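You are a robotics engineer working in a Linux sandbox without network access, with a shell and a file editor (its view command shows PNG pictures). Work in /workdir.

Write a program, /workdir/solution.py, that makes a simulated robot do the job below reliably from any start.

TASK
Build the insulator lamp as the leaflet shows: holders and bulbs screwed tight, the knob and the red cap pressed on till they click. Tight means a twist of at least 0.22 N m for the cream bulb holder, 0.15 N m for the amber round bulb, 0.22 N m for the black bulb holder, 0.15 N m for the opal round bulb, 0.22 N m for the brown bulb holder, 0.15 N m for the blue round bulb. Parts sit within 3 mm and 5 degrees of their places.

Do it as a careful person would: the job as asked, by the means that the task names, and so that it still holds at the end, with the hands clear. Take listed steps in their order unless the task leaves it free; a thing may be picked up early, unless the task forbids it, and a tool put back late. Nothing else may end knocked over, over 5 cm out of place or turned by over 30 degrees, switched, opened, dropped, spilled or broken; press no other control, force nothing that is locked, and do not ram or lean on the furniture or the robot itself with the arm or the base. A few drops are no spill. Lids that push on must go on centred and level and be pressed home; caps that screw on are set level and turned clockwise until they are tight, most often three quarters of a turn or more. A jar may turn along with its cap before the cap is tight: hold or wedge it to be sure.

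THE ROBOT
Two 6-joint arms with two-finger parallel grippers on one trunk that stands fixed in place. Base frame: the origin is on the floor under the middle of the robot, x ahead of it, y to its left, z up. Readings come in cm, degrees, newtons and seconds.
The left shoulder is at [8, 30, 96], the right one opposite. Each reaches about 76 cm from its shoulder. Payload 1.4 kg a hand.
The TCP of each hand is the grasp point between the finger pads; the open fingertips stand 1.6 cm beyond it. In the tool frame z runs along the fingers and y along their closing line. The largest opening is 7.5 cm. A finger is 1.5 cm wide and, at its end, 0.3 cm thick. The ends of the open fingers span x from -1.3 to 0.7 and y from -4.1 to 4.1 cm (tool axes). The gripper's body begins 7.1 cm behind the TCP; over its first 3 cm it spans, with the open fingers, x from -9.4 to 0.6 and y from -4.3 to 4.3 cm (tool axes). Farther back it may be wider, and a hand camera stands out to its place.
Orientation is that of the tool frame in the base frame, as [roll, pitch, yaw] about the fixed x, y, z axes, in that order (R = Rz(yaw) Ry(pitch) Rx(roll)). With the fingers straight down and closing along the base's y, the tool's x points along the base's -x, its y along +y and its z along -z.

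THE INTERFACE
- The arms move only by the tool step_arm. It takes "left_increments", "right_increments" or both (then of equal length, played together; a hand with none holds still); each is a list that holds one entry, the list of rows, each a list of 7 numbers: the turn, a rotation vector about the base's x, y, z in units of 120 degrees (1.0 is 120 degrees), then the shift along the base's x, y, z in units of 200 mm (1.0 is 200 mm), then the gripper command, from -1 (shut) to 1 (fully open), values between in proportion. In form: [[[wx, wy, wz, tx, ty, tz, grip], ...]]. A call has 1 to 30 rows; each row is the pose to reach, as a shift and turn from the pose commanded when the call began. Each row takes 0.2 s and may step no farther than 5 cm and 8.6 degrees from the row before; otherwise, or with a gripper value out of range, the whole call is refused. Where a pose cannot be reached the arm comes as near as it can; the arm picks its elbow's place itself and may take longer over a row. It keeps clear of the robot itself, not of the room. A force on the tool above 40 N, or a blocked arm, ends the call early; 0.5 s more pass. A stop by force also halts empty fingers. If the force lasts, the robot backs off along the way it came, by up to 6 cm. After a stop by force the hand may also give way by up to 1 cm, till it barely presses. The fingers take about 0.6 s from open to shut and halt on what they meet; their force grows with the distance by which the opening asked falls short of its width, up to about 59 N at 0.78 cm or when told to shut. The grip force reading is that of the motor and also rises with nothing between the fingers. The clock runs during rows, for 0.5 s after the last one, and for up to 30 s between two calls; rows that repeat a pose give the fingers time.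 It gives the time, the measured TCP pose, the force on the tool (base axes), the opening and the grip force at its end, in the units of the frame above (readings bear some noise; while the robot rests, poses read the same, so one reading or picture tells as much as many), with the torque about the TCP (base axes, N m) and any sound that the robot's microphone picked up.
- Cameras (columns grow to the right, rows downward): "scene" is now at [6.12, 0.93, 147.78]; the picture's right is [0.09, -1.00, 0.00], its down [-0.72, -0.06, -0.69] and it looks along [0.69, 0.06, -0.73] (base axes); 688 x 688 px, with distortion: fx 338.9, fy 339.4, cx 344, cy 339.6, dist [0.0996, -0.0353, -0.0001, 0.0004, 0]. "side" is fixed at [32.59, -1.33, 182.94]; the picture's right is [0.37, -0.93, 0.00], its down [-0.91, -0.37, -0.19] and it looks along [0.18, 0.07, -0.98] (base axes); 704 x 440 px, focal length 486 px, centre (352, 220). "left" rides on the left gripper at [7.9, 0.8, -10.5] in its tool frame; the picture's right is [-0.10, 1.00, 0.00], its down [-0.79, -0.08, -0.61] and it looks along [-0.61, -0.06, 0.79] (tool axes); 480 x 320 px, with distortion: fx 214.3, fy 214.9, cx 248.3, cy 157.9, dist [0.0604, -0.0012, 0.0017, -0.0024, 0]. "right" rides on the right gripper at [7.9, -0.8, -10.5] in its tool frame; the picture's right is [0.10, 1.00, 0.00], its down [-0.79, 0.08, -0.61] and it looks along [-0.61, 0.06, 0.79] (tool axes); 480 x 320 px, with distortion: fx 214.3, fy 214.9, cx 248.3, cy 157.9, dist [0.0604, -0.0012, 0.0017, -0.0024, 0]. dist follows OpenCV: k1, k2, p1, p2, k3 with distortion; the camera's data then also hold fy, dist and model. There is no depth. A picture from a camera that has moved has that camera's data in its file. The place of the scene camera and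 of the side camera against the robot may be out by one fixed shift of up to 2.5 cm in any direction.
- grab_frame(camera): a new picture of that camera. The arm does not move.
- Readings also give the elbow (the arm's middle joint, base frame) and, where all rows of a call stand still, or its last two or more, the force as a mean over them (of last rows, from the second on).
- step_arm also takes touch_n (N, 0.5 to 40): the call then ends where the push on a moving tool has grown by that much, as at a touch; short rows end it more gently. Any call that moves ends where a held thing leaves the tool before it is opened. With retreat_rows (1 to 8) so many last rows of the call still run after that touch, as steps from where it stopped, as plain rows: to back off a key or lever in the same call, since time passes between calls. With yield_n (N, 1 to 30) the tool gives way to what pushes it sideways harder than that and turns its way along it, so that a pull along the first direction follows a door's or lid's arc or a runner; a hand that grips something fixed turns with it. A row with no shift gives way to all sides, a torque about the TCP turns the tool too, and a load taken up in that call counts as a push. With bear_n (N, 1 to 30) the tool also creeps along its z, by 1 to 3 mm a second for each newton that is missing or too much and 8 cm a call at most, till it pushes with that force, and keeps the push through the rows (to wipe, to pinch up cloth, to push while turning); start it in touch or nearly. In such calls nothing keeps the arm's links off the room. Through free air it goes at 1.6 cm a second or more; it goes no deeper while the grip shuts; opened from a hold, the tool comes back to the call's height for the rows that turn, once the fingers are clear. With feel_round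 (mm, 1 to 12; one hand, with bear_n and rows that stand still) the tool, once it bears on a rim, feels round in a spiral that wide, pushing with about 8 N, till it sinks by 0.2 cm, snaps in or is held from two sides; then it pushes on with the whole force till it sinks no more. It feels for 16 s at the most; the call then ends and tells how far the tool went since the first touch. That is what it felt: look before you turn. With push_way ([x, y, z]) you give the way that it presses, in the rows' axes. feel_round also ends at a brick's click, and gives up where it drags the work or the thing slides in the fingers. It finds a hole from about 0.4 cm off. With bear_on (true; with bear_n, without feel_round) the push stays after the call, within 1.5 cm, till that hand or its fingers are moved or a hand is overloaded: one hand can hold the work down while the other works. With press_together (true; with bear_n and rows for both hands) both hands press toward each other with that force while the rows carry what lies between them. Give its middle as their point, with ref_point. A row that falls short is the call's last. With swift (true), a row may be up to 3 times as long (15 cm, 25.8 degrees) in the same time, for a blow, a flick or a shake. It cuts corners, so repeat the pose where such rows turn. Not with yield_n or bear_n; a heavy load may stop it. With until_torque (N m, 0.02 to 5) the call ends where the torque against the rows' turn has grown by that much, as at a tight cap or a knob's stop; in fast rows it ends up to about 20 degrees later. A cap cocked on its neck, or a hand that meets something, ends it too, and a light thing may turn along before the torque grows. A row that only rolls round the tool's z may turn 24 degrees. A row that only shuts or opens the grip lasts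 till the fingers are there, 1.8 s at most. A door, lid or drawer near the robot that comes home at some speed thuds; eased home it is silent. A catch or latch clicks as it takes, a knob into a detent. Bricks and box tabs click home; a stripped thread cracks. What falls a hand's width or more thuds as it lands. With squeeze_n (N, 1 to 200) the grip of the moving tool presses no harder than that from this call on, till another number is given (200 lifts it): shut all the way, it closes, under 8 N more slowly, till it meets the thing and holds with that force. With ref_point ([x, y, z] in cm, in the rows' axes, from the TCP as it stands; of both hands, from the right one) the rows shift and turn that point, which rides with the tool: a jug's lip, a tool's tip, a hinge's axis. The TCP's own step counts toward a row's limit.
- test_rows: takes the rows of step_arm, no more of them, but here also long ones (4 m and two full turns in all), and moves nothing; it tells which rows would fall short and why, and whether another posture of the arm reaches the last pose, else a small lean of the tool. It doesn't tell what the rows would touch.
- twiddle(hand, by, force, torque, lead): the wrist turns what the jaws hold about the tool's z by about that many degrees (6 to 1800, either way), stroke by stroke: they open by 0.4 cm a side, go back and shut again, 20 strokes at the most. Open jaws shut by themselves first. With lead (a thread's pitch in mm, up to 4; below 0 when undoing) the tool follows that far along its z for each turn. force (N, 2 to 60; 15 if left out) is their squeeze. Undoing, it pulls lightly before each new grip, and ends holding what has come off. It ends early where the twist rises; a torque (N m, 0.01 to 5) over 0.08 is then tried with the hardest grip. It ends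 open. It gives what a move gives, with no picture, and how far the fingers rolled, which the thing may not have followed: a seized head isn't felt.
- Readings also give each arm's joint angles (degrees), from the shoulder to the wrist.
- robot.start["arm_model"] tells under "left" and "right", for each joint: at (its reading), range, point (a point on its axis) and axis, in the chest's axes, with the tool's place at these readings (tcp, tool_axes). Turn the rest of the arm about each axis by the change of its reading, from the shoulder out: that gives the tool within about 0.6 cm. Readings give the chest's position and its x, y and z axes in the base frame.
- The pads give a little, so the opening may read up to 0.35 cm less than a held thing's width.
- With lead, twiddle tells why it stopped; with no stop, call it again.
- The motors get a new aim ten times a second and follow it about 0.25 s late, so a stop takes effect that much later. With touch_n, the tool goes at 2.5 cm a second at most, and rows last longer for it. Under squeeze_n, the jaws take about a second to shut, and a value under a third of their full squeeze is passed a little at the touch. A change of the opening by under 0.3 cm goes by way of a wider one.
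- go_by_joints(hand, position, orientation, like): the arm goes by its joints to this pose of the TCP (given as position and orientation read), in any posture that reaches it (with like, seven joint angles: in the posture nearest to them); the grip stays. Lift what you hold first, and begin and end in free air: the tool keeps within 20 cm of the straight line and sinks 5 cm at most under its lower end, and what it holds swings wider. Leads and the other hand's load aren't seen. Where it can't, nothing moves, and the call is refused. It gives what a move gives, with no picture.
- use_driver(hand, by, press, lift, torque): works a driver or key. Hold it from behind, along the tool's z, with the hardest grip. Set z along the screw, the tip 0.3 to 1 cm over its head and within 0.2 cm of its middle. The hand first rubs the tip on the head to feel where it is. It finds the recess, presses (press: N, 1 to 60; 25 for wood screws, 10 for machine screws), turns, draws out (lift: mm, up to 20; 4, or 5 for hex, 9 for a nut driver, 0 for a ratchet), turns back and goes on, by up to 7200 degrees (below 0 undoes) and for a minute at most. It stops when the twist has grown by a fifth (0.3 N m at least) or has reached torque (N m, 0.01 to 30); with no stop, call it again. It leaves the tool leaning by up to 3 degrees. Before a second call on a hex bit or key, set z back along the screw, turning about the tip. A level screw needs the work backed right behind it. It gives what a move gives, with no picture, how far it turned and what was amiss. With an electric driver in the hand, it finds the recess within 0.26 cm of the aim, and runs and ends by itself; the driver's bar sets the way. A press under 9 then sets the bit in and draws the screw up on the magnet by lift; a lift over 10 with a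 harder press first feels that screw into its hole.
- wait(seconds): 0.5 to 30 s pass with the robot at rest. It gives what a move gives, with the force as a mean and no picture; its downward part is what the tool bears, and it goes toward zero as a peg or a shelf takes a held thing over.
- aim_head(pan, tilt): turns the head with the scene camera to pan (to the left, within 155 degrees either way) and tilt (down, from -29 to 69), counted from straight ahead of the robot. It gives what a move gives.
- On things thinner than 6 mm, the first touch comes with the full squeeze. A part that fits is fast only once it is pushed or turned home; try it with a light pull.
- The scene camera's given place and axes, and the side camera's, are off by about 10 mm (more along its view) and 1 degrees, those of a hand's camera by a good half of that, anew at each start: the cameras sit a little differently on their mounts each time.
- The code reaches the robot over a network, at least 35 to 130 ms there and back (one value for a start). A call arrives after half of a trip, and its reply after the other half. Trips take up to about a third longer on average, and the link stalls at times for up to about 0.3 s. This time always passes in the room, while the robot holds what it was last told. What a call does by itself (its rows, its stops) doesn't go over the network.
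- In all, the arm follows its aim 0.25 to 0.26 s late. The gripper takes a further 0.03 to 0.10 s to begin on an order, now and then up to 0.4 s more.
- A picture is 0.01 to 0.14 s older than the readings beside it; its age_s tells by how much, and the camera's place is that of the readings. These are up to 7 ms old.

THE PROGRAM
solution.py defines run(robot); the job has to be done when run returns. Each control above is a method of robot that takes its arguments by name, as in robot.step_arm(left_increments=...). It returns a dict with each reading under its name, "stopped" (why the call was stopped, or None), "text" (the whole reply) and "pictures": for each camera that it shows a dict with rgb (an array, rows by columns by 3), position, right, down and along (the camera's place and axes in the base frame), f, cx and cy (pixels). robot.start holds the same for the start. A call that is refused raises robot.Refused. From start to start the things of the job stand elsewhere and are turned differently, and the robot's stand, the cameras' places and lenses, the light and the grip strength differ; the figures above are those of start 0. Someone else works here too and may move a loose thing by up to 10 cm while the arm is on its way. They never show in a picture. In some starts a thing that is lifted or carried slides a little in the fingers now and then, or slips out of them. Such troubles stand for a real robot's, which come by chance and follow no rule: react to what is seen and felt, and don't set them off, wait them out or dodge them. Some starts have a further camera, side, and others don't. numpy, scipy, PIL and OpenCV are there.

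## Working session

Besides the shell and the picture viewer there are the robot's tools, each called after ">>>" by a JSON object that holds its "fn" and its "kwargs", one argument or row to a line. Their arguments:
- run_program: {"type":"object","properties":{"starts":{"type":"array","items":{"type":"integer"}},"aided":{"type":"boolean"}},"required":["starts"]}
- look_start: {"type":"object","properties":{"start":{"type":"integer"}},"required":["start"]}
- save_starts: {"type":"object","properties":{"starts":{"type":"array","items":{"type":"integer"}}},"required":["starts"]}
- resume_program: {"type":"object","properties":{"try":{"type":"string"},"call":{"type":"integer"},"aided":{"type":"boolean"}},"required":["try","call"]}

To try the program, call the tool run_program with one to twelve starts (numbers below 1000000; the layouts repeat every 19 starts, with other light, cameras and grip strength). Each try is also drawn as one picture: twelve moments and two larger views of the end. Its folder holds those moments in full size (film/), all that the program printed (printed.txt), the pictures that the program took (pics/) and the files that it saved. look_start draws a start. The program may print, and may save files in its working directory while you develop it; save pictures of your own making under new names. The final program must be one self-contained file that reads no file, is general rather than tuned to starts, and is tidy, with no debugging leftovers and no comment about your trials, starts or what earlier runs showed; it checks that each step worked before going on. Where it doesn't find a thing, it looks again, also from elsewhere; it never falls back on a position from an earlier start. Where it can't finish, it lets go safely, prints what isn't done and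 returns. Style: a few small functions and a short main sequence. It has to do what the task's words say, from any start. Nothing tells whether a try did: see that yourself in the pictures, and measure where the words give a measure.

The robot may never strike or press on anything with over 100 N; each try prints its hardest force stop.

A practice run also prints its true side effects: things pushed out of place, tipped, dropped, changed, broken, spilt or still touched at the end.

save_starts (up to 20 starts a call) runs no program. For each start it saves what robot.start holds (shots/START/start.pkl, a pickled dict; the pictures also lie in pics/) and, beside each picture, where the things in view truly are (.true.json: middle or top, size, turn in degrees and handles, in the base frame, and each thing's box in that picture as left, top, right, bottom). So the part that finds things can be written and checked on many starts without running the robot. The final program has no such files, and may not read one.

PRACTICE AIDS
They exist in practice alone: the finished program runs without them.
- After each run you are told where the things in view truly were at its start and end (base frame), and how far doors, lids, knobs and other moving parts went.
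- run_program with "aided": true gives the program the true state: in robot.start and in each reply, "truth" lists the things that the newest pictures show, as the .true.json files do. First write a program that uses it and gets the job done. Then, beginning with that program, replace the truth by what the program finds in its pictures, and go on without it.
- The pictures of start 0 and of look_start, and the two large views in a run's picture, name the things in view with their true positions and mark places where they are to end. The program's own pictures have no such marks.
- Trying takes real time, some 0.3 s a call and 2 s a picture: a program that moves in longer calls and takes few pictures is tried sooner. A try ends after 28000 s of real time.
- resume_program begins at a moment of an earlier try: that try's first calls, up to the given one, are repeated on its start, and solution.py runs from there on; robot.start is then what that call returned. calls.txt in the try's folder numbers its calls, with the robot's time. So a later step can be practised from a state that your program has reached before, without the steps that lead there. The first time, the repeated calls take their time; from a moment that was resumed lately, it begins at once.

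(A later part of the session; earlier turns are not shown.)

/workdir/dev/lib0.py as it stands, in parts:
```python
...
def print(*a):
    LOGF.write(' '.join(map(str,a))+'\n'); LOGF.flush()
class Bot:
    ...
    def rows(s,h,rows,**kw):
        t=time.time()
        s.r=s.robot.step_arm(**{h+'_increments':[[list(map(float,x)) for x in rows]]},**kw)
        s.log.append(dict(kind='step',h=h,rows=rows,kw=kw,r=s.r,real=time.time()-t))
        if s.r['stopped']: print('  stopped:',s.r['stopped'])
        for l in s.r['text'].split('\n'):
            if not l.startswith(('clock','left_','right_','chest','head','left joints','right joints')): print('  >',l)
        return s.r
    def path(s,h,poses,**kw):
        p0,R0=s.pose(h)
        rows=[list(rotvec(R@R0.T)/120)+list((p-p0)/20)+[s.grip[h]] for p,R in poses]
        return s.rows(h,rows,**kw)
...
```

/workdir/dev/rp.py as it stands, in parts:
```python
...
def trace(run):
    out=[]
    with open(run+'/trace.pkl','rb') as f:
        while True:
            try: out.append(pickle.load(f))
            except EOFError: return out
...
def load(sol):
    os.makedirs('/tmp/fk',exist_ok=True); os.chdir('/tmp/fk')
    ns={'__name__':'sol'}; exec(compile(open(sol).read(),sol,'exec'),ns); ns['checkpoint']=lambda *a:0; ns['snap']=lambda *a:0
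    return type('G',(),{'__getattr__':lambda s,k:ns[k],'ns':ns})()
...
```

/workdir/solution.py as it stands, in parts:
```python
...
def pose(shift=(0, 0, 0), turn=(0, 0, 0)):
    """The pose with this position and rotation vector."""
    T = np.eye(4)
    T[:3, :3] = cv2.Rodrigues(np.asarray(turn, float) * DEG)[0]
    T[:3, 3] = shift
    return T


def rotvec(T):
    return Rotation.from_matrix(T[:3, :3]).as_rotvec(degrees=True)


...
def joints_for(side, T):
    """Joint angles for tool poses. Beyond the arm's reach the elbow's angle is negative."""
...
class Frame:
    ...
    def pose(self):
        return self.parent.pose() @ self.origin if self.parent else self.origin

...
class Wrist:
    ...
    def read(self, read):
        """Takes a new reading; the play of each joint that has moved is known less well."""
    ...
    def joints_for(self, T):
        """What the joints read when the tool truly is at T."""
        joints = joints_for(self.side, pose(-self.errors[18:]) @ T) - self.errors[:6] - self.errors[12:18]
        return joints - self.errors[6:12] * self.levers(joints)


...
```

```bash
cd /workdir && cat src/d_arm.py && cat > dev/u30.py <<'E'
import sys; sys.path.insert(0,'/workdir/dev')
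from rp import *
from scipy.spatial.transform import Rotation as R
np.set_printoptions(precision=2,suppress=True,linewidth=200)
T=trace('/workdir/runs/024_start165')
for n,k,kw,r,_ in T:
    if k=='step_arm' and (166<=n<=180 or 212<=n<=218 or 231<=n<=237 or 250<=n<=257 or 271<=n<=279 or 311<=n<=316):
        s='left' if 'left_increments' in kw else 'right'; rows=np.array(kw[s+'_increments'][0])
        print(n,s,len(rows),'rot',rows[-1,:3]*120,'sh',rows[-1,3:6]*20,'t %.2f'%r['clock'],np.array(r[s+'_position']),np.array(r[s+'_joint angles']),(r['stopped'] or '')[:10])
E
python dev/u30.py
```

```text
# ---------------------------------------------------------------- arms

SQUEEZE = 48
# Each joint's N m for a degree that it is sent beyond its place, and how far that may be before it counts as blocked.
STIFFNESS = np.array([80, 80, 80, 10, 10, 10]) * DEG
MOST_LEAD = 9


class Arm:
    """One arm with its gripper and camera. Poses given to it are true poses of the tool."""

    def __init__(self, cell, side):
        self.cell, self.side = cell, side
        self.wrist = Wrist(cell.belief, side, self.read_pose())
        self.mount = inv(self.read_pose()) @ camera_pose(cell.reply["pictures"][side])
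        self.camera = Camera(cell.belief, self.mount, [0.5] * 6, self.wrist)
        self.fingers = [Frame(cell.belief, pose(), parent=self.wrist, solids=[finger(sign)]) for sign in (1, -1)]
        self.opening, self.held, self.strain, self.shunned = 7.5, None, np.zeros(6), []
        self.refresh()

    def reading(self, name):
        return np.array(self.cell.reply[f"{self.side}_{name}"])

    def read_pose(self):
        return pose(self.reading("position"), Rotation.from_euler("xyz", self.reading("orientation") * DEG).as_rotvec() / DEG)

    def refresh(self):
        self.wrist.read(self.read_pose())
        for frame, sign in zip(self.fingers, (1, -1)):
            frame.origin = pose(Y * sign * self.reading("width") / 2)

    def pose(self):
        return self.wrist.pose()

    def way_to(self, read):
        """The turn and shift from the present reading to another."""
        now = self.wrist.reading
        return np.r_[rotvec(read @ inv(now)), (read - now)[:3, 3]]

    def send(self, reads, firm=False, **options):
        """Steps through poses as the arm reads them; tells whether it stopped at a torque that was asked for.

        What the tool has fallen short since the strain was last cleared is made up, unless the poses are firm.
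        """
        for first in range(0, len(reads), 26):
            ways = [self.way_to(T) - firm * self.strain for T in reads[first:first + 26]]
            lead_in = np.linspace(0, ways[0], int(max(norm(ways[0][:3]) / 8, norm(ways[0][3:]) / 4.5)) + 1, endpoint=False)[1:]
            rows = [[*(way / np.repeat([120, 20], 3)).tolist(), self.opening / 3.75 - 1] for way in [*lead_in, *ways]]
            stopped = self.cell.call("step_arm", **{f"{self.side}_increments": [rows]}, **options)
            self.strain = np.zeros(6) if stopped else (not firm) * self.strain + self.way_to(reads[first + len(ways) - 1])
            if self.held and self.reading("width") < self.held.shape.radius:
                part, self.held = self.held, None
                part.lose()
                raise Trouble(f"the {part.name} slipped out of the fingers")
            if stopped and "torque grew" not in stopped:
                raise Trouble(stopped)
            if stopped:
                return True
        return False

    def run(self, path, step=3.5, ease=0, **options):
        """Runs through a path of joint readings, at most step cm a row, and takes ease more rows to come to rest."""
        path = np.vstack([self.wrist.joints] + [eased(joints) for joints in path])
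        fine = np.vstack([np.linspace(a, b, int(abs(b - a).max() / 2) + 1, endpoint=False) for a, b in zip(path, path[1:])] + [path[-1]])
        tools = [chain(self.side, joints)[-1] for joints in fine]
        cost = np.cumsum([0] + [max(norm((B - A)[:3, 3]) / step, norm(rotvec(B @ inv(A))) / min(7, 4 * step)) + 1e-6
                                for A, B in zip(tools, tools[1:])])
        marks = np.r_[np.linspace(0, cost[-1], int(cost[-1]) + 2)[1:], [cost[-1]] * ease]
        if ease:
            marks = np.convolve(marks, np.ones(ease) / ease)[:len(marks)]
        rows = np.transpose([np.interp(marks, cost, angles) for angles in fine.T])
        return self.send([chain(self.side, joints)[-1] for joints in rows], **options)

    def follow(self, *poses, step=2):
        """Moves on straight lines through these poses."""
        poses = [self.pose(), *poses]
        fine = [between(A, B, share) for A, B in zip(poses, poses[1:])
                for share in np.linspace(0, 1, int(norm((B - A)[:3, 3]) / 1.5) + 2)[1:]]
        self.run([self.wrist.joints_for(T) for T in fine], step, ease=1)

    def settle(self, target, within, tries=2):
        """Takes up what the soft joints have left of a move; tells what is left then, in units of the tolerances."""
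        for again in range(tries, -1, -1):
            miss = norm((target - self.pose())[:3, 3] / within)
            if miss < 1 or not again:
                return miss
            if "leant on" in self.cell.reply["text"]:
                raise Trouble("the arm touches something")
            self.follow(target)

    def give(self, force, point):
        """How far the joints must be sent beyond their place for a point on the tool to push with this force."""
        frames = self.wrist.frames
        return np.array([np.cross(point - F[:3, 3], force) @ F[:3, :3] @ axis / 100 for F, (_, axis) in zip(frames, LINKS)]) / STIFFNESS

    def relax(self, keep=0.0):
        """Takes the command back to where the tool is, so that it stops pushing."""
        now, (turn, shift) = self.wrist.reading, self.strain.reshape(2, 3)
        shares = np.linspace(1, keep, int(norm(self.strain) / 1.5) + 2)[1:]
        self.send([pose(shift * share) @ turned(now, now[:3, 3], turn * share) for share in shares], firm=True)
        self.strain[:] = 0

    def jaws(self, opening):
        self.opening = float(np.clip(opening, 0, 7.5))
        self.send([self.wrist.reading], squeeze_n=SQUEEZE)
        return self.reading("width")

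    def look(self):
        """Takes a picture once the arm is at rest, and corrects the belief by the fingers and by all that stands still."""
        cell = self.cell
        for patience in (3, 2, 1, 0):
            saved, before = cell.belief.save(), self.pose()
            picture = cell.robot.grab_frame(camera=self.side)["pictures"][self.side]
            self.wrist.read(camera_pose(picture) @ inv(self.mount))
            if patience and norm((self.pose() - before)[:3, 3]) > 0.13:
                log('  moving', (self.pose() - before)[:3, 3]) #D
                continue
            view = View(picture, self.camera, cell.things() + self.fingers, last_row=250)
            if not self.held:
                for frame in self.fingers:
                    view.track(frame, least=0.7)
            agreement = view.track_all([thing for thing in cell.things() if thing is not self.held])
            if agreement > 0.52 or patience < 2:
                break
            log('  unclear %.2f #%d' % (agreement, cell.robot.n), len(view.fits)) #D
            cell.belief.restore(saved)
            cell.call("wait", seconds=0.6)
        view.balance(CELLS[cell.bench.bare])
        return view
166 left 1 rot [0. 0. 0.] sh [0. 0. 0.] t 317.80 [59.41  5.83 81.29] [24.  49.6  0.  82.7  1.3 89.   0.7] 
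167 left 1 rot [-2.59 -5.76 -0.02] sh [ 1.95 -0.88  3.35] t 318.60 [59.42  5.61 81.42] [24.2 49.6  0.  82.5  1.3 89.1  0.9] 
168 left 1 rot [-1.12 -3.96  0.45] sh [0.8  0.35 2.34] t 319.40 [59.59  5.87 81.48] [23.8 49.1  0.  84.2 -1.1 88.7  0.6] 
169 left 1 rot [ 0.15 -0.22  0.22] sh [-0.43  0.67  0.46] t 320.20 [59.4   5.93 81.57] [23.8 48.2  0.  86.5 -3.8 88.5  0.1] 
170 left 1 rot [ 0.37 -1.1   0.93] sh [0.4  0.59 0.98] t 321.00 [59.13  6.31 81.53] [23.6 47.7  0.  86.9 -2.9 88.7  0.3] 
171 left 1 rot [ 0.01 -0.3   0.31] sh [0.07 0.19 0.55] t 321.80 [58.91  6.54 81.48] [23.5 47.4  0.  87.3 -2.5 88.8  0.5] 
172 left 1 rot [0.5  0.82 0.02] sh [-0.77  0.65 -0.26] t 322.60 [58.28  7.07 81.53] [23.2 46.   0.  89.3 -2.4 88.4  0.2] 
173 left 1 rot [0.16 0.25 0.02] sh [-0.6   0.55 -0.01] t 323.40 [57.47  7.71 81.56] [22.9 44.3  0.  92.3 -3.2 88.3  0.1] 
174 left 1 rot [ 0.1   0.23 -0.01] sh [-0.56  0.5  -0.24] t 324.20 [56.86  8.29 81.54] [22.5 43.   0.  94.3 -3.5 88.1  0. ] 
175 left 1 rot [-0.12  0.12 -0.19] sh [-0.55  0.37 -0.14] t 325.00 [56.29  8.75 81.52] [22.3 41.7  0.  96.7 -4.6 88.  -0.2] 
176 left 1 rot [ 0.01 -0.23  0.02] sh [-0.42  0.47 -0.03] t 325.80 [55.89  9.02 81.58] [22.2 40.8  0.  98.5 -5.6 87.8 -0.6] 
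177 left 1 rot [0.66 0.32 0.4 ] sh [-0.53  0.83 -0.33] t 326.60 [55.22  9.76 81.48] [ 21.7  39.5   0.  100.6  -5.8  87.8  -0.4] 
178 left 1 rot [-0.3  -0.4  -0.11] sh [-0.37  0.35  0.08] t 327.40 [54.78 10.21 81.56] [ 21.3  38.3   0.  103.   -7.5  87.3  -0.8] 
179 left 1 rot [-0.28 -0.4  -0.15] sh [-0.29  0.27  0.08] t 328.20 [54.54 10.42 81.51] [ 21.2  37.8   0.  104.   -8.   87.2  -1.1] 
180 left 9 rot [ 2.46 10.82 -1.56] sh [-3.55 -0.34 -6.6 ] t 330.60 [54.42 10.39 81.23] [ 21.1  38.1   0.  104.1  -8.   86.8  -1.1] 
212 right 1 rot [ 0. -0.  0.] sh [0. 0. 0.] t 386.80 [54.36  9.01 82.64] [39.2 54.1  0.  73.2  2.6 91.2  0.6] 
213 right 1 rot [ 4.01 -5.   -0.06] sh [1.56 1.24 3.65] t 387.60 [54.46  9.02 82.8 ] [39.1 54.   0.  73.2  2.5 91.   0.7] 
214 right 1 rot [ 2.71 -3.71 -0.53] sh [1.48 0.31 2.79] t 388.40 [54.55  8.98 82.93] [39.  53.9  0.  73.1  2.4 91.3  0.7] 
215 right 1 rot [-0.18 -2.17 -2.2 ] sh [ 1.58 -1.22  1.01] t 389.10 [54.68  8.85 82.88] [38.9 54.2  0.  72.5  3.1 91.1  0.4] 
216 right 1 rot [-1.54 -1.34 -2.9 ] sh [ 1.25 -1.72  0.12] t 389.90 [54.77  8.74 82.87] [38.8 54.2  0.  72.4  3.3 91.2  0.3] 
217 right 1 rot [-1.32 -1.19 -2.54] sh [ 1.05 -1.52  0.15] t 391.30 [54.4   8.96 82.65] [39.  54.2  0.  72.5  3.5 90.7  0.4] stopped in
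218 right 1 rot [-0. -0. -0.] sh [0. 0. 0.] t 392.10 [54.42  8.95 82.68] [39.  54.2  0.  72.5  3.5 90.8  0.3] 
231 right 1 rot [-0. -0.  0.] sh [0. 0. 0.] t 416.60 [54.33  9.04 82.76] [39.2 54.2  0.  72.6  3.4 90.9  0.1] 
232 right 1 rot [ 4.   -4.98 -0.06] sh [1.55 1.24 3.64] t 417.40 [54.44  9.08 82.96] [39.1 54.   0.  72.5  3.3 90.8  0.2] 
233 right 1 rot [ 2.6  -3.64 -0.58] sh [1.48 0.26 2.74] t 418.20 [54.59  9.01 83.08] [39.  54.   0.  72.5  3.2 90.9  0.2] 
234 right 1 rot [-0.2  -1.96 -2.06] sh [ 1.48 -1.17  0.93] t 419.00 [54.67  8.89 82.96] [38.9 54.2  0.  72.2  3.6 91.   0.2] 
235 right 1 rot [-1.56 -1.31 -2.89] sh [ 1.25 -1.71  0.1 ] t 419.80 [54.77  8.76 82.97] [38.7 54.3  0.  71.8  4.  91.   0. ] 
236 right 1 rot [-1.29 -1.12 -2.43] sh [ 1.01 -1.47  0.13] t 421.10 [54.41  8.96 82.77] [38.9 54.3  0.  72.1  4.1 90.4  0.1] stopped in
237 right 1 rot [-0.  0.  0.] sh [0. 0. 0.] t 421.90 [54.42  8.96 82.79] [39.  54.3  0.  72.1  4.1 90.5  0. ] 
250 right 1 rot [0. 0. 0.] sh [0. 0. 0.] t 447.10 [54.17  9.   82.58] [39.4 54.   0.  73.4  2.8 91.4  0.5] 
251 right 1 rot [ 4.   -4.97 -0.08] sh [1.56 1.24 3.62] t 447.90 [54.2   9.1  82.74] [39.4 53.9  0.  73.3  2.8 91.4  0.7] 
252 right 1 rot [ 2.46 -3.83 -0.88] sh [1.63 0.11 2.76] t 448.70 [54.43  8.92 82.82] [39.1 53.9  0.  73.2  2.7 91.4  0.6] 
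253 right 1 rot [-0.06 -1.92 -1.97] sh [ 1.44 -1.09  0.96] t 449.50 [54.55  8.83 82.85] [39.  54.   0.  72.7  3.3 91.4  0.5] 
254 right 1 rot [-1.58 -1.19 -2.76] sh [ 1.17 -1.67  0.05] t 450.30 [54.65  8.67 82.85] [38.8 54.   0.  72.7  3.4 91.5  0.4] 
255 right 1 rot [-1.2  -1.04 -2.28] sh [ 0.93 -1.37  0.12] t 451.10 [54.69  8.58 82.76] [38.8 54.1  0.  72.6  3.5 91.5  0.3] 
256 right 1 rot [-1.29 -1.2  -2.72] sh [ 1.35 -1.83  0.22] t 452.40 [54.26  8.87 82.58] [39.  54.1  0.  72.8  3.7 90.7  0.4] stopped in
257 right 1 rot [-0. -0.  0.] sh [0. 0. 0.] t 453.20 [54.28  8.86 82.61] [39.  54.1  0.  72.8  3.6 90.8  0.3] 
271 right 1 rot [-0.  0. -0.] sh [0. 0. 0.] t 477.90 [54.26  9.16 82.49] [39.3 54.6  0.  72.2  3.7 91.1  0.4] 
272 right 1 rot [ 4.   -4.96 -0.06] sh [1.56 1.25 3.62] t 478.70 [54.35  9.22 82.71] [39.3 54.4  0.  72.2  3.6 91.   0.5] 
273 right 1 rot [ 2.55 -3.67 -0.66] sh [1.52 0.22 2.73] t 479.50 [54.54  9.01 82.66] [39.  54.7  0.  71.6  4.2 91.1  0.4] 
274 right 1 rot [ 0.11 -1.91 -1.74] sh [ 1.38 -0.95  0.99] t 480.30 [54.68  8.91 82.84] [38.9 54.5  0.  71.5  4.2 91.1  0.4] 
275 right 1 rot [-1.33 -1.23 -2.51] sh [ 1.12 -1.48  0.12] t 481.10 [54.73  8.8  82.68] [38.8 54.7  0.  71.4  4.4 91.1  0.2] 
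276 right 1 rot [-1.09 -1.11 -2.21] sh [ 0.95 -1.3   0.16] t 481.90 [54.77  8.73 82.66] [38.7 54.8  0.  71.4  4.4 91.2  0.1] 
277 right 1 rot [-2.2   0.01 -2.57] sh [ 1.06 -2.   -0.75] t 482.70 [54.9   8.56 82.61] [38.6 54.9  0.  71.1  4.7 91.2  0. ] 
278 right 1 rot [-1.03 -1.52 -2.51] sh [ 1.23 -1.73  0.41] t 484.00 [54.77  8.6  82.45] [38.4 54.9  0.  71.4  4.6 89.7 -0.5] stopped in
279 right 1 rot [0. 0. 0.] sh [0. 0. 0.] t 484.80 [54.79  8.6  82.49] [38.4 54.9  0.  71.4  4.6 89.8 -0.6] 
311 right 1 rot [ 0. -0. -0.] sh [0. 0. 0.] t 539.90 [54.59  8.72 82.57] [38.8 54.4  0.  72.5  3.5 90.8  0. ] 
312 right 1 rot [ 3.96 -5.   -0.06] sh [1.57 1.23 3.63] t 540.70 [54.71  8.68 82.73] [38.6 54.3  0.  72.3  3.6 90.8  0.1] 
313 right 1 rot [ 2.8  -3.66 -0.42] sh [1.43 0.4  2.8 ] t 541.50 [54.78  8.65 82.79] [38.5 54.3  0.  72.3  3.5 90.5  0.1] 
314 right 1 rot [-0.06 -2.19 -2.11] sh [ 1.55 -1.14  1.05] t 542.30 [54.96  8.5  82.81] [38.4 54.4  0.  71.9  3.9 90.7  0. ] 
315 right 1 rot [-1.37 -1.3  -2.68] sh [ 1.18 -1.57  0.14] t 543.70 [54.64  8.58 82.55] [38.5 54.5  0.  72.1  4.1 90.4  0.1] stopped in
316 right 1 rot [-0. -0. -0.] sh [0. 0. 0.] t 544.50 [54.66  8.59 82.59] [38.5 54.5  0.  72.1  4.1 90.5  0. ] 
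```

```bash
cd /workdir && sed -n 1,110p src/a_geom.py; ls runs | grep -v "^sol" | tail -40 | tr '\n' ' '; grep -l "was blocked" runs/0[12]*/dbg.txt
```

```text
"""Build the insulator lamp. Lengths are in cm, angles in degrees, poses are 4 x 4 matrices."""
import copy
import re
from collections import namedtuple

import cv2
import numpy as np
from numpy.linalg import inv, norm, solve
from scipy.optimize import linear_sum_assignment
from scipy.spatial import ConvexHull
from scipy.spatial.transform import Rotation

X, Y, Z = np.eye(3)
TABLE = 74.0
DEG = np.pi / 180

# The leaflet in its order: each part, its peg, and the height of its foot above the base when it is home.
Step = namedtuple("Step", "name peg seat")
STEPS = [Step(*step) for step in (
    ("red cap", "switch", 0.05), ("black knob", "dimmer", 0.15),
    ("brass cup", "short rod", 0), ("brass cup", "long rod", 0), ("brass cup", "third rod", 0),
    ("brown insulator", "short rod", 1.2), ("white insulator", "long rod", 1.2), ("copper sleeve", "third rod", 1.2),
    ("steel collar", "long rod", 4.8), ("white insulator", "third rod", 4.0),
    ("green insulator", "long rod", 6.2),
    ("cream holder", "short rod", 4.8), ("black holder", "long rod", 9.8), ("brown holder", "third rod", 7.6),
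    ("amber bulb", "short rod", 7.0), ("opal bulb", "long rod", 12.0), ("blue bulb", "third rod", 9.8))]
LAST_STEP = {step.name: step for step in STEPS}


class Trouble(Exception):
    """Something did not go as it should."""


def kind_of(name):
    return name.split()[-1]


# ---------------------------------------------------------------- poses

def pose(shift=(0, 0, 0), turn=(0, 0, 0)):
    """The pose with this position and rotation vector."""
    T = np.eye(4)
    T[:3, :3] = cv2.Rodrigues(np.asarray(turn, float) * DEG)[0]
    T[:3, 3] = shift
    return T


def rotvec(T):
    return Rotation.from_matrix(T[:3, :3]).as_rotvec(degrees=True)


def apply(T, points):
    return points @ T[:3, :3].T + T[:3, 3]


def unit(v):
    return v / (norm(v, axis=-1, keepdims=True) + 1e-12)


def adjoint(T):
    """Carries a small motion (shift, turn) from the frame T into the frame that T is given in."""
    A = np.zeros((6, 6))
    A[:3, :3] = A[3:, 3:] = T[:3, :3]
    A[:3, 3:] = np.cross(T[:3, 3], T[:3, :3].T).T * DEG
    return A


def between(A, B, share):
    """The pose that share of the way from A to B."""
    return pose(A[:3, 3] + (B - A)[:3, 3] * share, rotvec(B @ inv(A)) * share) @ pose(-A[:3, 3]) @ A


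def raised(T, height):
    return pose(Z * height) @ T


def turned(T, point, turn):
    """T turned about a point."""
    return pose(point, turn) @ pose(-point) @ T


def aim(point, yaw, tilt):
    """The tool at a point with its closing line level, its fingers tilted from straight down toward yaw."""
    return pose(point, Z * yaw) @ pose(turn=Y * (180 - tilt))


# ---------------------------------------------------------------- arm kinematics

SIDE = {"left": 1, "right": -1}
UPPER_ARM, FOREARM, WRIST = 26.4, 25.22, 7.4
LINKS = [((0, 0, 0), Z), ((2, 0, 0), Y), ((0, 0, UPPER_ARM), Y),
         ((0, 0, FOREARM), Y), ((0, 0, WRIST), X), ((0, 0, 0), Z)]
TOOL = np.array([4.4, 0, 16.63])
LOWEST = np.array([-100, -80, 15, -73, -87, -117])
HIGHEST = np.array([100, 116, 158, 101, 87, 117])


def shoulder(side):
    return np.array([6, 30 * SIDE[side], 96.0])


def chain(side, joints):
    """The frames of the six joints, then that of the tool."""
    frames = [pose(shoulder(side))]
    for (shift, axis), angle in zip(LINKS, joints):
        frames.append(frames[-1] @ pose(shift, axis * angle))
    return frames[1:] + [frames[-1] @ pose(TOOL)]


def joints_for(side, T):
016_start57 017_start22 017_start43 017_start57 018_start133 018_start134 018_start138 018_start139 018_start141 018_start142 018_start143 018_start144 018_start145 018_start146 018_start148 018_start151 019_start141 019_start143 019_start145 019_start146 020_start141 020_start143 021_start141 021_start143 022_start152 022_start154 022_start155 022_start159 022_start160 022_start161 022_start162 022_start164 022_start165 022_start166 022_start168 022_start169 023_start145 023_start146 024_start165 cks runs/012_start21/dbg.txt
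runs/012_start23/dbg.txt
runs/014_start33/dbg.txt
runs/016_start51/dbg.txt
runs/019_start141/dbg.txt
runs/019_start143/dbg.txt
runs/020_start141/dbg.txt
runs/020_start143/dbg.txt
runs/022_start162/dbg.txt
runs/024_start165/dbg.txt
```

```bash
cd /workdir && cat > dev/u30.py <<'E'
import sys,re; sys.path.insert(0,'/workdir/dev')
from rp import *
from scipy.spatial.transform import Rotation as R
np.set_printoptions(precision=1,suppress=True,linewidth=200)
G=load('/workdir/solution.py')
def P(r,s): return G.pose(r[s+'_position'],R.from_euler('xyz',np.radians(r[s+'_orientation'])).as_rotvec(degrees=True))
for run in sys.argv[1:]:
    T=trace('/workdir/runs/'+run); txt=open('/workdir/runs/'+run+'/dbg.txt').read()
    ns=set(int(x) for x in re.findall(r'drag .*#(\d+)',txt))|set(int(x) for x in re.findall(r'#(\d+) > stopped in row 1 .*blocked',txt))
    cmd=None; prev=None; print(run)
    for n,k,kw,r,_ in T:
        if k!='step_arm': continue
        s='left' if 'left_increments' in kw else 'right'; row=np.array(kw[s+'_increments'][0])[-1]
        if n in ns:
            if cmd is None: cmd=P(prev,s); print()
            cmd=G.pose(cmd[:3,3]+row[3:6]*20,row[:3]*120)@G.pose(-cmd[:3,3])@cmd
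            m=P(prev,s); m2=P(r,s)
            print(n,s[0],'lead',G.joints_for(s,cmd)-G.joints_for(s,m),'d %.1f a %.1f'%(np.linalg.norm((cmd-m)[:3,3]),np.linalg.norm(G.rotvec(cmd@np.linalg.inv(m)))),'after',G.joints_for(s,cmd)-G.joints_for(s,m2),'d %.1f'%np.linalg.norm((cmd-m2)[:3,3]),'moved %.2f'%np.linalg.norm((m2-m)[:3,3]),'BLOCKED' if r['stopped'] else '')
            if r['stopped']: cmd=None
        else: cmd=None
        prev=r
E
python dev/u30.py 024_start165 020_start141 020_start143 | cut -c1-150 | awk '/BLOCKED/{print p; print} {p=$0}'; echo; python dev/u30.py 024_start165 | head -16;  python dev/u30.py 022_start165 | sed -n 16,42p
```

```text
216 r lead [-2.68 -2.96 -2.6  -7.2   4.2  -1.89] d 9.3 a 14.2 after [-2.6  -3.03 -2.43 -7.4   4.04 -1.77] d 9.2 moved 0.14 
217 r lead [-3.6  -3.05 -2.42 -7.69  6.21 -2.66] d 10.3 a 15.9 after [-3.8  -3.11 -2.58 -7.86  6.83 -2.73] d 10.7 moved 0.48 BLOCKED
235 r lead [-2.68 -2.91 -2.84 -6.44  3.88 -2.09] d 9.1 a 13.6 after [-2.55 -3.   -2.52 -6.87  3.86 -1.94] d 9.0 moved 0.16 
236 r lead [-3.52 -3.02 -2.52 -7.09  5.95 -2.78] d 10.0 a 15.3 after [-3.69 -3.04 -2.69 -7.3   6.59 -2.83] d 10.4 moved 0.46 BLOCKED
255 r lead [-3.35 -2.96 -2.46 -7.2   6.14 -2.7 ] d 9.9 a 15.3 after [-3.25 -3.04 -2.46 -7.22  6.18 -2.58] d 9.9 moved 0.13 
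256 r lead [-4.69 -2.75 -3.07 -7.29  8.13 -3.55] d 11.5 a 17.6 after [-4.95 -2.76 -3.22 -7.52  8.8  -3.66] d 12.0 moved 0.55 BLOCKED
277 r lead [-4.45 -2.39 -2.74 -6.82  7.17 -3.34] d 10.5 a 15.9 after [-4.26 -2.54 -2.45 -7.15  7.19 -3.15] d 10.4 moved 0.22 
278 r lead [-5.58 -2.6  -2.52 -7.88  9.04 -4.09] d 12.1 a 18.6 after [-5.33 -2.62 -2.8  -7.67 10.51 -3.6 ] d 12.3 moved 0.21 BLOCKED
296 r lead [-2.26 -3.   -2.42 -7.29  3.42 -1.63] d 8.9 a 13.7 after [-2.13 -3.01 -2.31 -7.39  3.34 -1.61] d 8.8 moved 0.17 
297 r lead [-3.6  -2.73 -2.91 -7.36  5.41 -2.65] d 10.1 a 15.3 after [-3.76 -2.91 -2.92 -7.77  5.96 -2.68] d 10.6 moved 0.49 BLOCKED
314 r lead [-1.45 -2.73 -3.23 -6.44  1.82 -1.06] d 8.5 a 12.7 after [-1.3  -2.88 -2.84 -6.79  1.61 -0.9 ] d 8.4 moved 0.24 
315 r lead [-2.37 -2.9  -2.85 -7.04  3.91 -1.82] d 9.2 a 14.0 after [-2.53 -2.94 -3.09 -7.26  4.18 -1.92] d 9.6 moved 0.42 BLOCKED
333 r lead [-2.04 -2.93 -2.85 -6.78  2.98 -1.49] d 8.8 a 13.3 after [-1.93 -2.93 -2.79 -6.83  2.97 -1.41] d 8.8 moved 0.14 
334 r lead [-3.39 -2.64 -3.44 -6.86  4.98 -2.43] d 10.0 a 15.0 after [-3.52 -2.84 -3.2  -7.48  5.55 -2.45] d 10.4 moved 0.41 BLOCKED
354 r lead [-1.92 -3.15 -2.17 -7.36  3.21 -1.31] d 8.7 a 13.5 after [-1.84 -3.01 -2.26 -7.21  3.07 -1.26] d 8.5 moved 0.19 
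355 r lead [-3.23 -2.73 -2.85 -7.16  4.98 -2.24] d 9.7 a 14.7 after [-3.4  -3.17 -2.03 -8.64  5.43 -2.3 ] d 10.2 moved 0.48 BLOCKED
64 l lead [-0.2  -1.34 -5.44 -7.32  0.91  0.95] d 8.6 a 14.2 after [ -0.23  -2.33  -2.99 -10.08   0.64   0.79] d 8.4 moved 0.14 
65 l lead [ -0.63  -2.99  -3.93 -14.54   1.61   0.34] d 11.7 a 21.6 after [ -0.75  -3.08  -4.01 -15.08   1.57   0.34] d 12.0 moved 0.36 BLOCKED
82 l lead [-0.81 -1.46 -4.99 -7.64  1.67  0.58] d 8.5 a 14.3 after [-0.46 -2.11 -3.53 -9.15  1.41  0.56] d 8.4 moved 0.40 
83 l lead [ -0.73  -2.77  -4.48 -13.64   1.91   0.44] d 11.6 a 21.1 after [ -0.85  -2.93  -4.62 -13.43   1.66  -0.07] d 11.8 moved 0.21 BLOCKED
99 l lead [ -0.98  -2.55  -4.65 -13.85   1.68   0.11] d 11.7 a 21.2 after [ -0.94  -2.78  -4.23 -14.14   1.65   0.23] d 11.6 moved 0.09 
100 l lead [ -1.23  -3.06  -4.9  -17.92   2.32  -0.07] d 14.0 a 26.1 after [ -1.18  -3.57  -4.99 -16.72   2.21  -0.69] d 14.1 moved 0.42 BLOCKED
42 l lead [ -2.18  -1.57  -3.6  -10.28   4.91  -1.4 ] d 8.9 a 16.7 after [ -2.02  -1.64  -3.32 -10.49   5.16  -0.97] d 8.8 moved 0.12 
43 l lead [ -2.67  -1.8   -3.72 -12.53   7.5   -1.87] d 10.4 a 20.3 after [ -1.71  -2.34  -3.76 -11.95   7.26  -1.67] d 10.2 moved 0.77 BLOCKED
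59 l lead [ -2.03  -1.67  -3.42 -11.61   4.22  -1.47] d 9.3 a 17.6 after [ -1.89  -1.63  -3.35 -11.52   4.44  -1.21] d 9.1 moved 0.13 
60 l lead [ -2.49  -1.81  -3.85 -13.94   6.59  -2.05] d 11.0 a 21.3 after [ -1.66  -2.18  -4.17 -12.94   6.15  -2.1 ] d 10.8 moved 0.72 BLOCKED
76 l lead [ -1.73  -1.61  -3.79 -13.09   3.26  -1.57] d 10.0 a 19.0 after [ -1.77  -1.61  -3.6  -13.18   3.18  -1.29] d 9.9 moved 0.12 
77 l lead [ -2.3   -1.84  -4.24 -16.22   5.13  -2.09] d 12.1 a 23.3 after [ -1.07  -2.55  -4.12 -15.43   5.1   -1.76] d 11.9 moved 0.94 BLOCKED
92 l lead [-0.82 -1.21 -3.43 -8.96 -1.07 -2.24] d 7.5 a 13.7 after [-0.53 -1.22 -3.05 -9.34 -0.08 -1.  ] d 7.3 moved 0.16 
93 l lead [ -0.65  -1.72  -3.95 -13.05   0.35  -1.19] d 10.0 a 18.8 after [ -0.71  -1.9   -3.95 -13.58   0.38  -0.99] d 10.3 moved 0.32 BLOCKED
108 l lead [-0.75 -0.91 -4.27 -7.67 -1.51 -2.52] d 7.5 a 13.1 after [-0.41 -1.07 -3.44 -8.78 -0.19 -0.79] d 7.3 moved 0.16 
109 l lead [ -0.53  -1.57  -4.31 -12.33   0.16  -0.98] d 9.9 a 18.3 after [ -0.58  -2.    -3.64 -13.87   0.07  -0.76] d 10.2 moved 0.32 BLOCKED
124 l lead [-0.55 -1.08 -3.79 -8.21 -1.75 -1.92] d 7.4 a 13.3 after [-0.33 -1.18 -3.06 -9.07 -0.64 -0.65] d 7.2 moved 0.22 
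125 l lead [ -0.45  -1.66  -3.9  -12.46  -0.24  -0.88] d 9.6 a 18.1 after [ -0.48  -1.88  -3.83 -13.1   -0.4   -0.65] d 10.0 moved 0.34 BLOCKED
140 l lead [-0.88 -1.01 -3.65 -8.35 -1.16 -2.44] d 7.3 a 13.2 after [-0.58 -1.18 -3.3  -8.56 -0.14 -1.05] d 7.2 moved 0.12 
141 l lead [ -0.73  -1.65  -4.13 -11.95   0.38  -1.28] d 9.6 a 17.8 after [ -0.68  -1.85  -4.02 -12.59   0.73  -0.67] d 9.9 moved 0.28 BLOCKED
158 l lead [-0.66 -0.84 -3.94 -8.3  -1.48 -2.96] d 7.4 a 13.4 after [-0.33 -1.12 -3.17 -9.12 -0.07 -1.07] d 7.2 moved 0.16 
159 l lead [ -0.47  -1.62  -4.08 -12.84   0.46  -1.33] d 9.9 a 18.6 after [ -0.42  -1.79  -4.09 -13.36   0.34  -1.19] d 10.2 moved 0.33 BLOCKED

024_start165

167 l lead [-0.   -1.66 -1.08 -3.58  0.03 -0.  ] d 4.0 a 6.3 after [ 0.19 -1.63 -0.93 -3.56  0.07  0.13] d 3.8 moved 0.26 
168 l lead [ 0.68 -4.14  0.85 -6.9  -0.22  0.62] d 6.2 a 10.2 after [ 0.32 -3.68 -0.65 -4.65 -0.5   0.42] d 6.1 moved 0.32 
169 l lead [ 0.72 -5.56  1.7  -5.27 -0.47  0.71] d 6.3 a 9.2 after [ 0.7  -4.6  -0.77 -2.47 -0.78  0.15] d 6.3 moved 0.22 
170 l lead [ 1.1  -5.53 -0.9  -2.27 -1.65  0.51] d 7.4 a 9.1 after [ 0.91 -5.1  -1.2  -3.3  -1.41  0.73] d 7.5 moved 0.47 
171 l lead [ 1.04 -5.71 -1.28 -2.88 -1.63  0.73] d 8.1 a 10.2 after [ 0.91 -5.38 -1.71 -3.28 -1.64  0.91] d 8.2 moved 0.32 
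172 l lead [ 1.22 -6.83  0.75 -3.33 -1.47  1.2 ] d 7.7 a 9.7 after [ 0.92 -5.5  -1.15 -3.47 -1.77  0.93] d 7.8 moved 0.82 
173 l lead [ 1.24 -6.95  1.18 -4.05 -1.54  1.14] d 7.7 a 10.2 after [ 0.94 -5.14 -1.94 -3.06 -1.69  1.  ] d 7.9 moved 1.03 
174 l lead [ 1.25 -6.24  0.39 -4.03 -1.43  1.18] d 7.5 a 10.2 after [ 0.86 -4.98 -1.68 -3.72 -1.69  1.13] d 7.7 moved 0.84 
175 l lead [ 1.13 -6.08  0.52 -4.76 -1.22  1.25] d 7.4 a 10.6 after [ 0.93 -4.86 -1.72 -3.84 -1.24  1.04] d 7.6 moved 0.73 
176 l lead [ 1.26 -5.96  0.4  -5.08 -1.03  1.29] d 7.4 a 10.9 after [ 1.13 -4.98 -1.37 -4.1  -1.21  0.92] d 7.5 moved 0.49 
177 l lead [ 1.63 -6.01  0.81 -4.71 -1.41  1.39] d 7.1 a 10.3 after [ 1.16 -4.72 -1.42 -4.36 -1.37  1.61] d 7.4 moved 1.00 
178 l lead [ 1.49 -5.79  0.56 -5.74 -0.92  1.74] d 7.3 a 11.2 after [ 1.05 -4.56 -1.8  -4.13 -1.55  1.24] d 7.4 moved 0.63 
179 l lead [ 1.33 -5.42 -0.2  -5.34 -1.13  1.37] d 7.4 a 11.2 after [ 1.22 -4.97 -1.15 -4.84 -1.15  1.15] d 7.5 moved 0.32 

216 l lead [ 0.   -1.48 -0.95 -2.31  0.08 -0.  ] d 2.9 a 4.7 after [-0.03 -1.47 -0.95 -2.13  0.06 -0.02] d 2.8 moved 0.09 
217 l lead [-0.26 -1.17 -4.24 -2.72  0.47  0.17] d 5.4 a 8.2 after [-0.02 -1.86 -2.34 -4.83  0.55  0.27] d 5.3 moved 0.25 
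218 l lead [-0.28 -0.97 -5.62 -6.05  0.95  0.49] d 7.7 a 12.7 after [-0.21 -1.96 -3.42 -8.37  0.71  0.37] d 7.7 moved 0.14 
219 l lead [-0.37 -3.27 -4.68 -9.01  1.14  0.27] d 10.0 a 17.0 after [-0.4  -3.2  -4.61 -8.96  0.92  0.25] d 9.9 moved 0.14 
220 l lead [-0.53 -4.42 -5.8  -9.02  1.31  0.15] d 11.9 a 19.3 after [ -0.47  -4.78  -4.76 -10.2    1.4    0.1 ] d 11.8 moved 0.10 
221 l lead [-0.57 -5.96 -5.9  -9.03  1.69  0.03] d 13.3 a 21.0 after [ -0.56  -6.    -5.38 -10.43   1.42  -0.15] d 13.4 moved 0.30 
222 l lead [-0.58 -6.35 -6.12 -9.03  1.53 -0.05] d 13.7 a 21.6 after [-0.43 -6.17 -6.12 -9.71  1.52 -0.1 ] d 13.8 moved 0.28 
223 l lead [-0.31 -6.52 -7.01 -9.    1.21  0.32] d 14.5 a 22.6 after [ -0.26  -7.43  -5.28 -10.63   1.33  -0.1 ] d 14.5 moved 0.11 
224 l lead [-0.17 -7.77 -6.01 -8.99  1.07  0.08] d 14.8 a 22.8 after [-0.16 -7.8  -5.66 -9.51  1.14  0.01] d 14.7 moved 0.10 
225 l lead [-0.08 -8.14 -6.48 -8.98  0.94  0.18] d 15.4 a 23.6 after [ -0.05  -8.1   -5.53 -10.47   1.12   0.11] d 15.1 moved 0.38 

239 l lead [ 0.   -1.47 -0.95 -2.34 -0.04  0.  ] d 2.9 a 4.8 after [ 0.17 -1.3  -1.09 -2.06 -0.03  0.14] d 2.7 moved 0.21 
240 l lead [ 0.15 -1.01 -4.34 -2.8  -0.33  0.41] d 5.4 a 8.2 after [-0.16 -2.02 -2.13 -5.19 -0.64  0.18] d 5.4 moved 0.22 
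241 l lead [-0.58 -1.18 -5.36 -6.57  0.28 -0.04] d 7.9 a 13.1 after [-0.36 -2.03 -3.32 -8.87  0.09  0.09] d 7.8 moved 0.27 
242 l lead [-0.54 -3.4  -4.66 -9.01  0.47 -0.04] d 10.1 a 17.1 after [-0.49 -3.45 -4.13 -9.49  0.35 -0.08] d 9.9 moved 0.22 
243 l lead [-0.59 -4.7  -5.37 -9.02  0.58 -0.18] d 11.8 a 19.1 after [-0.61 -4.85 -4.9  -9.52  0.5  -0.11] d 11.7 moved 0.05 
244 l lead [-0.71 -5.95 -6.03 -9.02  0.76 -0.26] d 13.4 a 21.0 after [-0.72 -6.11 -5.49 -9.8   0.69 -0.34] d 13.3 moved 0.07 
245 l lead [-0.8  -6.36 -6.09 -9.03  0.92 -0.45] d 13.7 a 21.5 after [-0.77 -6.72 -5.44 -9.82  0.96 -0.32] d 13.8 moved 0.08 
246 l lead [-0.83 -6.98 -6.05 -9.03  1.09 -0.38] d 14.2 a 22.1 after [ -0.77  -7.03  -5.37 -10.16   1.    -0.49] d 14.1 moved 0.21 
247 l lead [-0.76 -7.32 -6.05 -9.03  0.98 -0.4 ] d 14.5 a 22.4 after [-0.74 -7.41 -5.95 -9.24  1.02 -0.29] d 14.5 moved 0.07 
248 l lead [-0.72 -7.7  -6.65 -9.02  0.95 -0.26] d 15.3 a 23.4 after [ -0.33  -7.68  -6.01 -10.19   0.98  -0.34] d 15.1 moved 0.42 

262 l lead [-0.   -1.46 -0.94 -2.31  0.    0.  ] d 2.8 a 4.7 after [-0.05 -1.46 -0.95 -2.08 -0.17  0.04] d 2.8 moved 0.08 
263 l lead [-0.13 -1.15 -4.22 -2.72  0.2   0.43] d 5.4 a 8.1 after [-0.05 -1.75 -2.64 -4.49  0.23  0.51] d 5.3 moved 0.12 
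264 l lead [-0.19 -0.88 -5.93 -5.95  0.74  0.84] d 7.9 a 12.8 after [-0.16 -2.26 -2.85 -9.24  0.57  0.97] d 7.8 moved 0.14 
265 l lead [-0.28 -3.56 -4.12 -9.01  0.86  0.87] d 9.8 a 16.8 after [-0.35 -3.38 -4.06 -9.15  0.63  0.81] d 9.6 moved 0.17 
266 l lead [-0.47 -4.66 -5.34 -9.03  0.96  0.66] d 11.7 a 19.1 after [-0.46 -4.6  -5.18 -9.25  0.97  0.68] d 11.6 moved 0.11 
```

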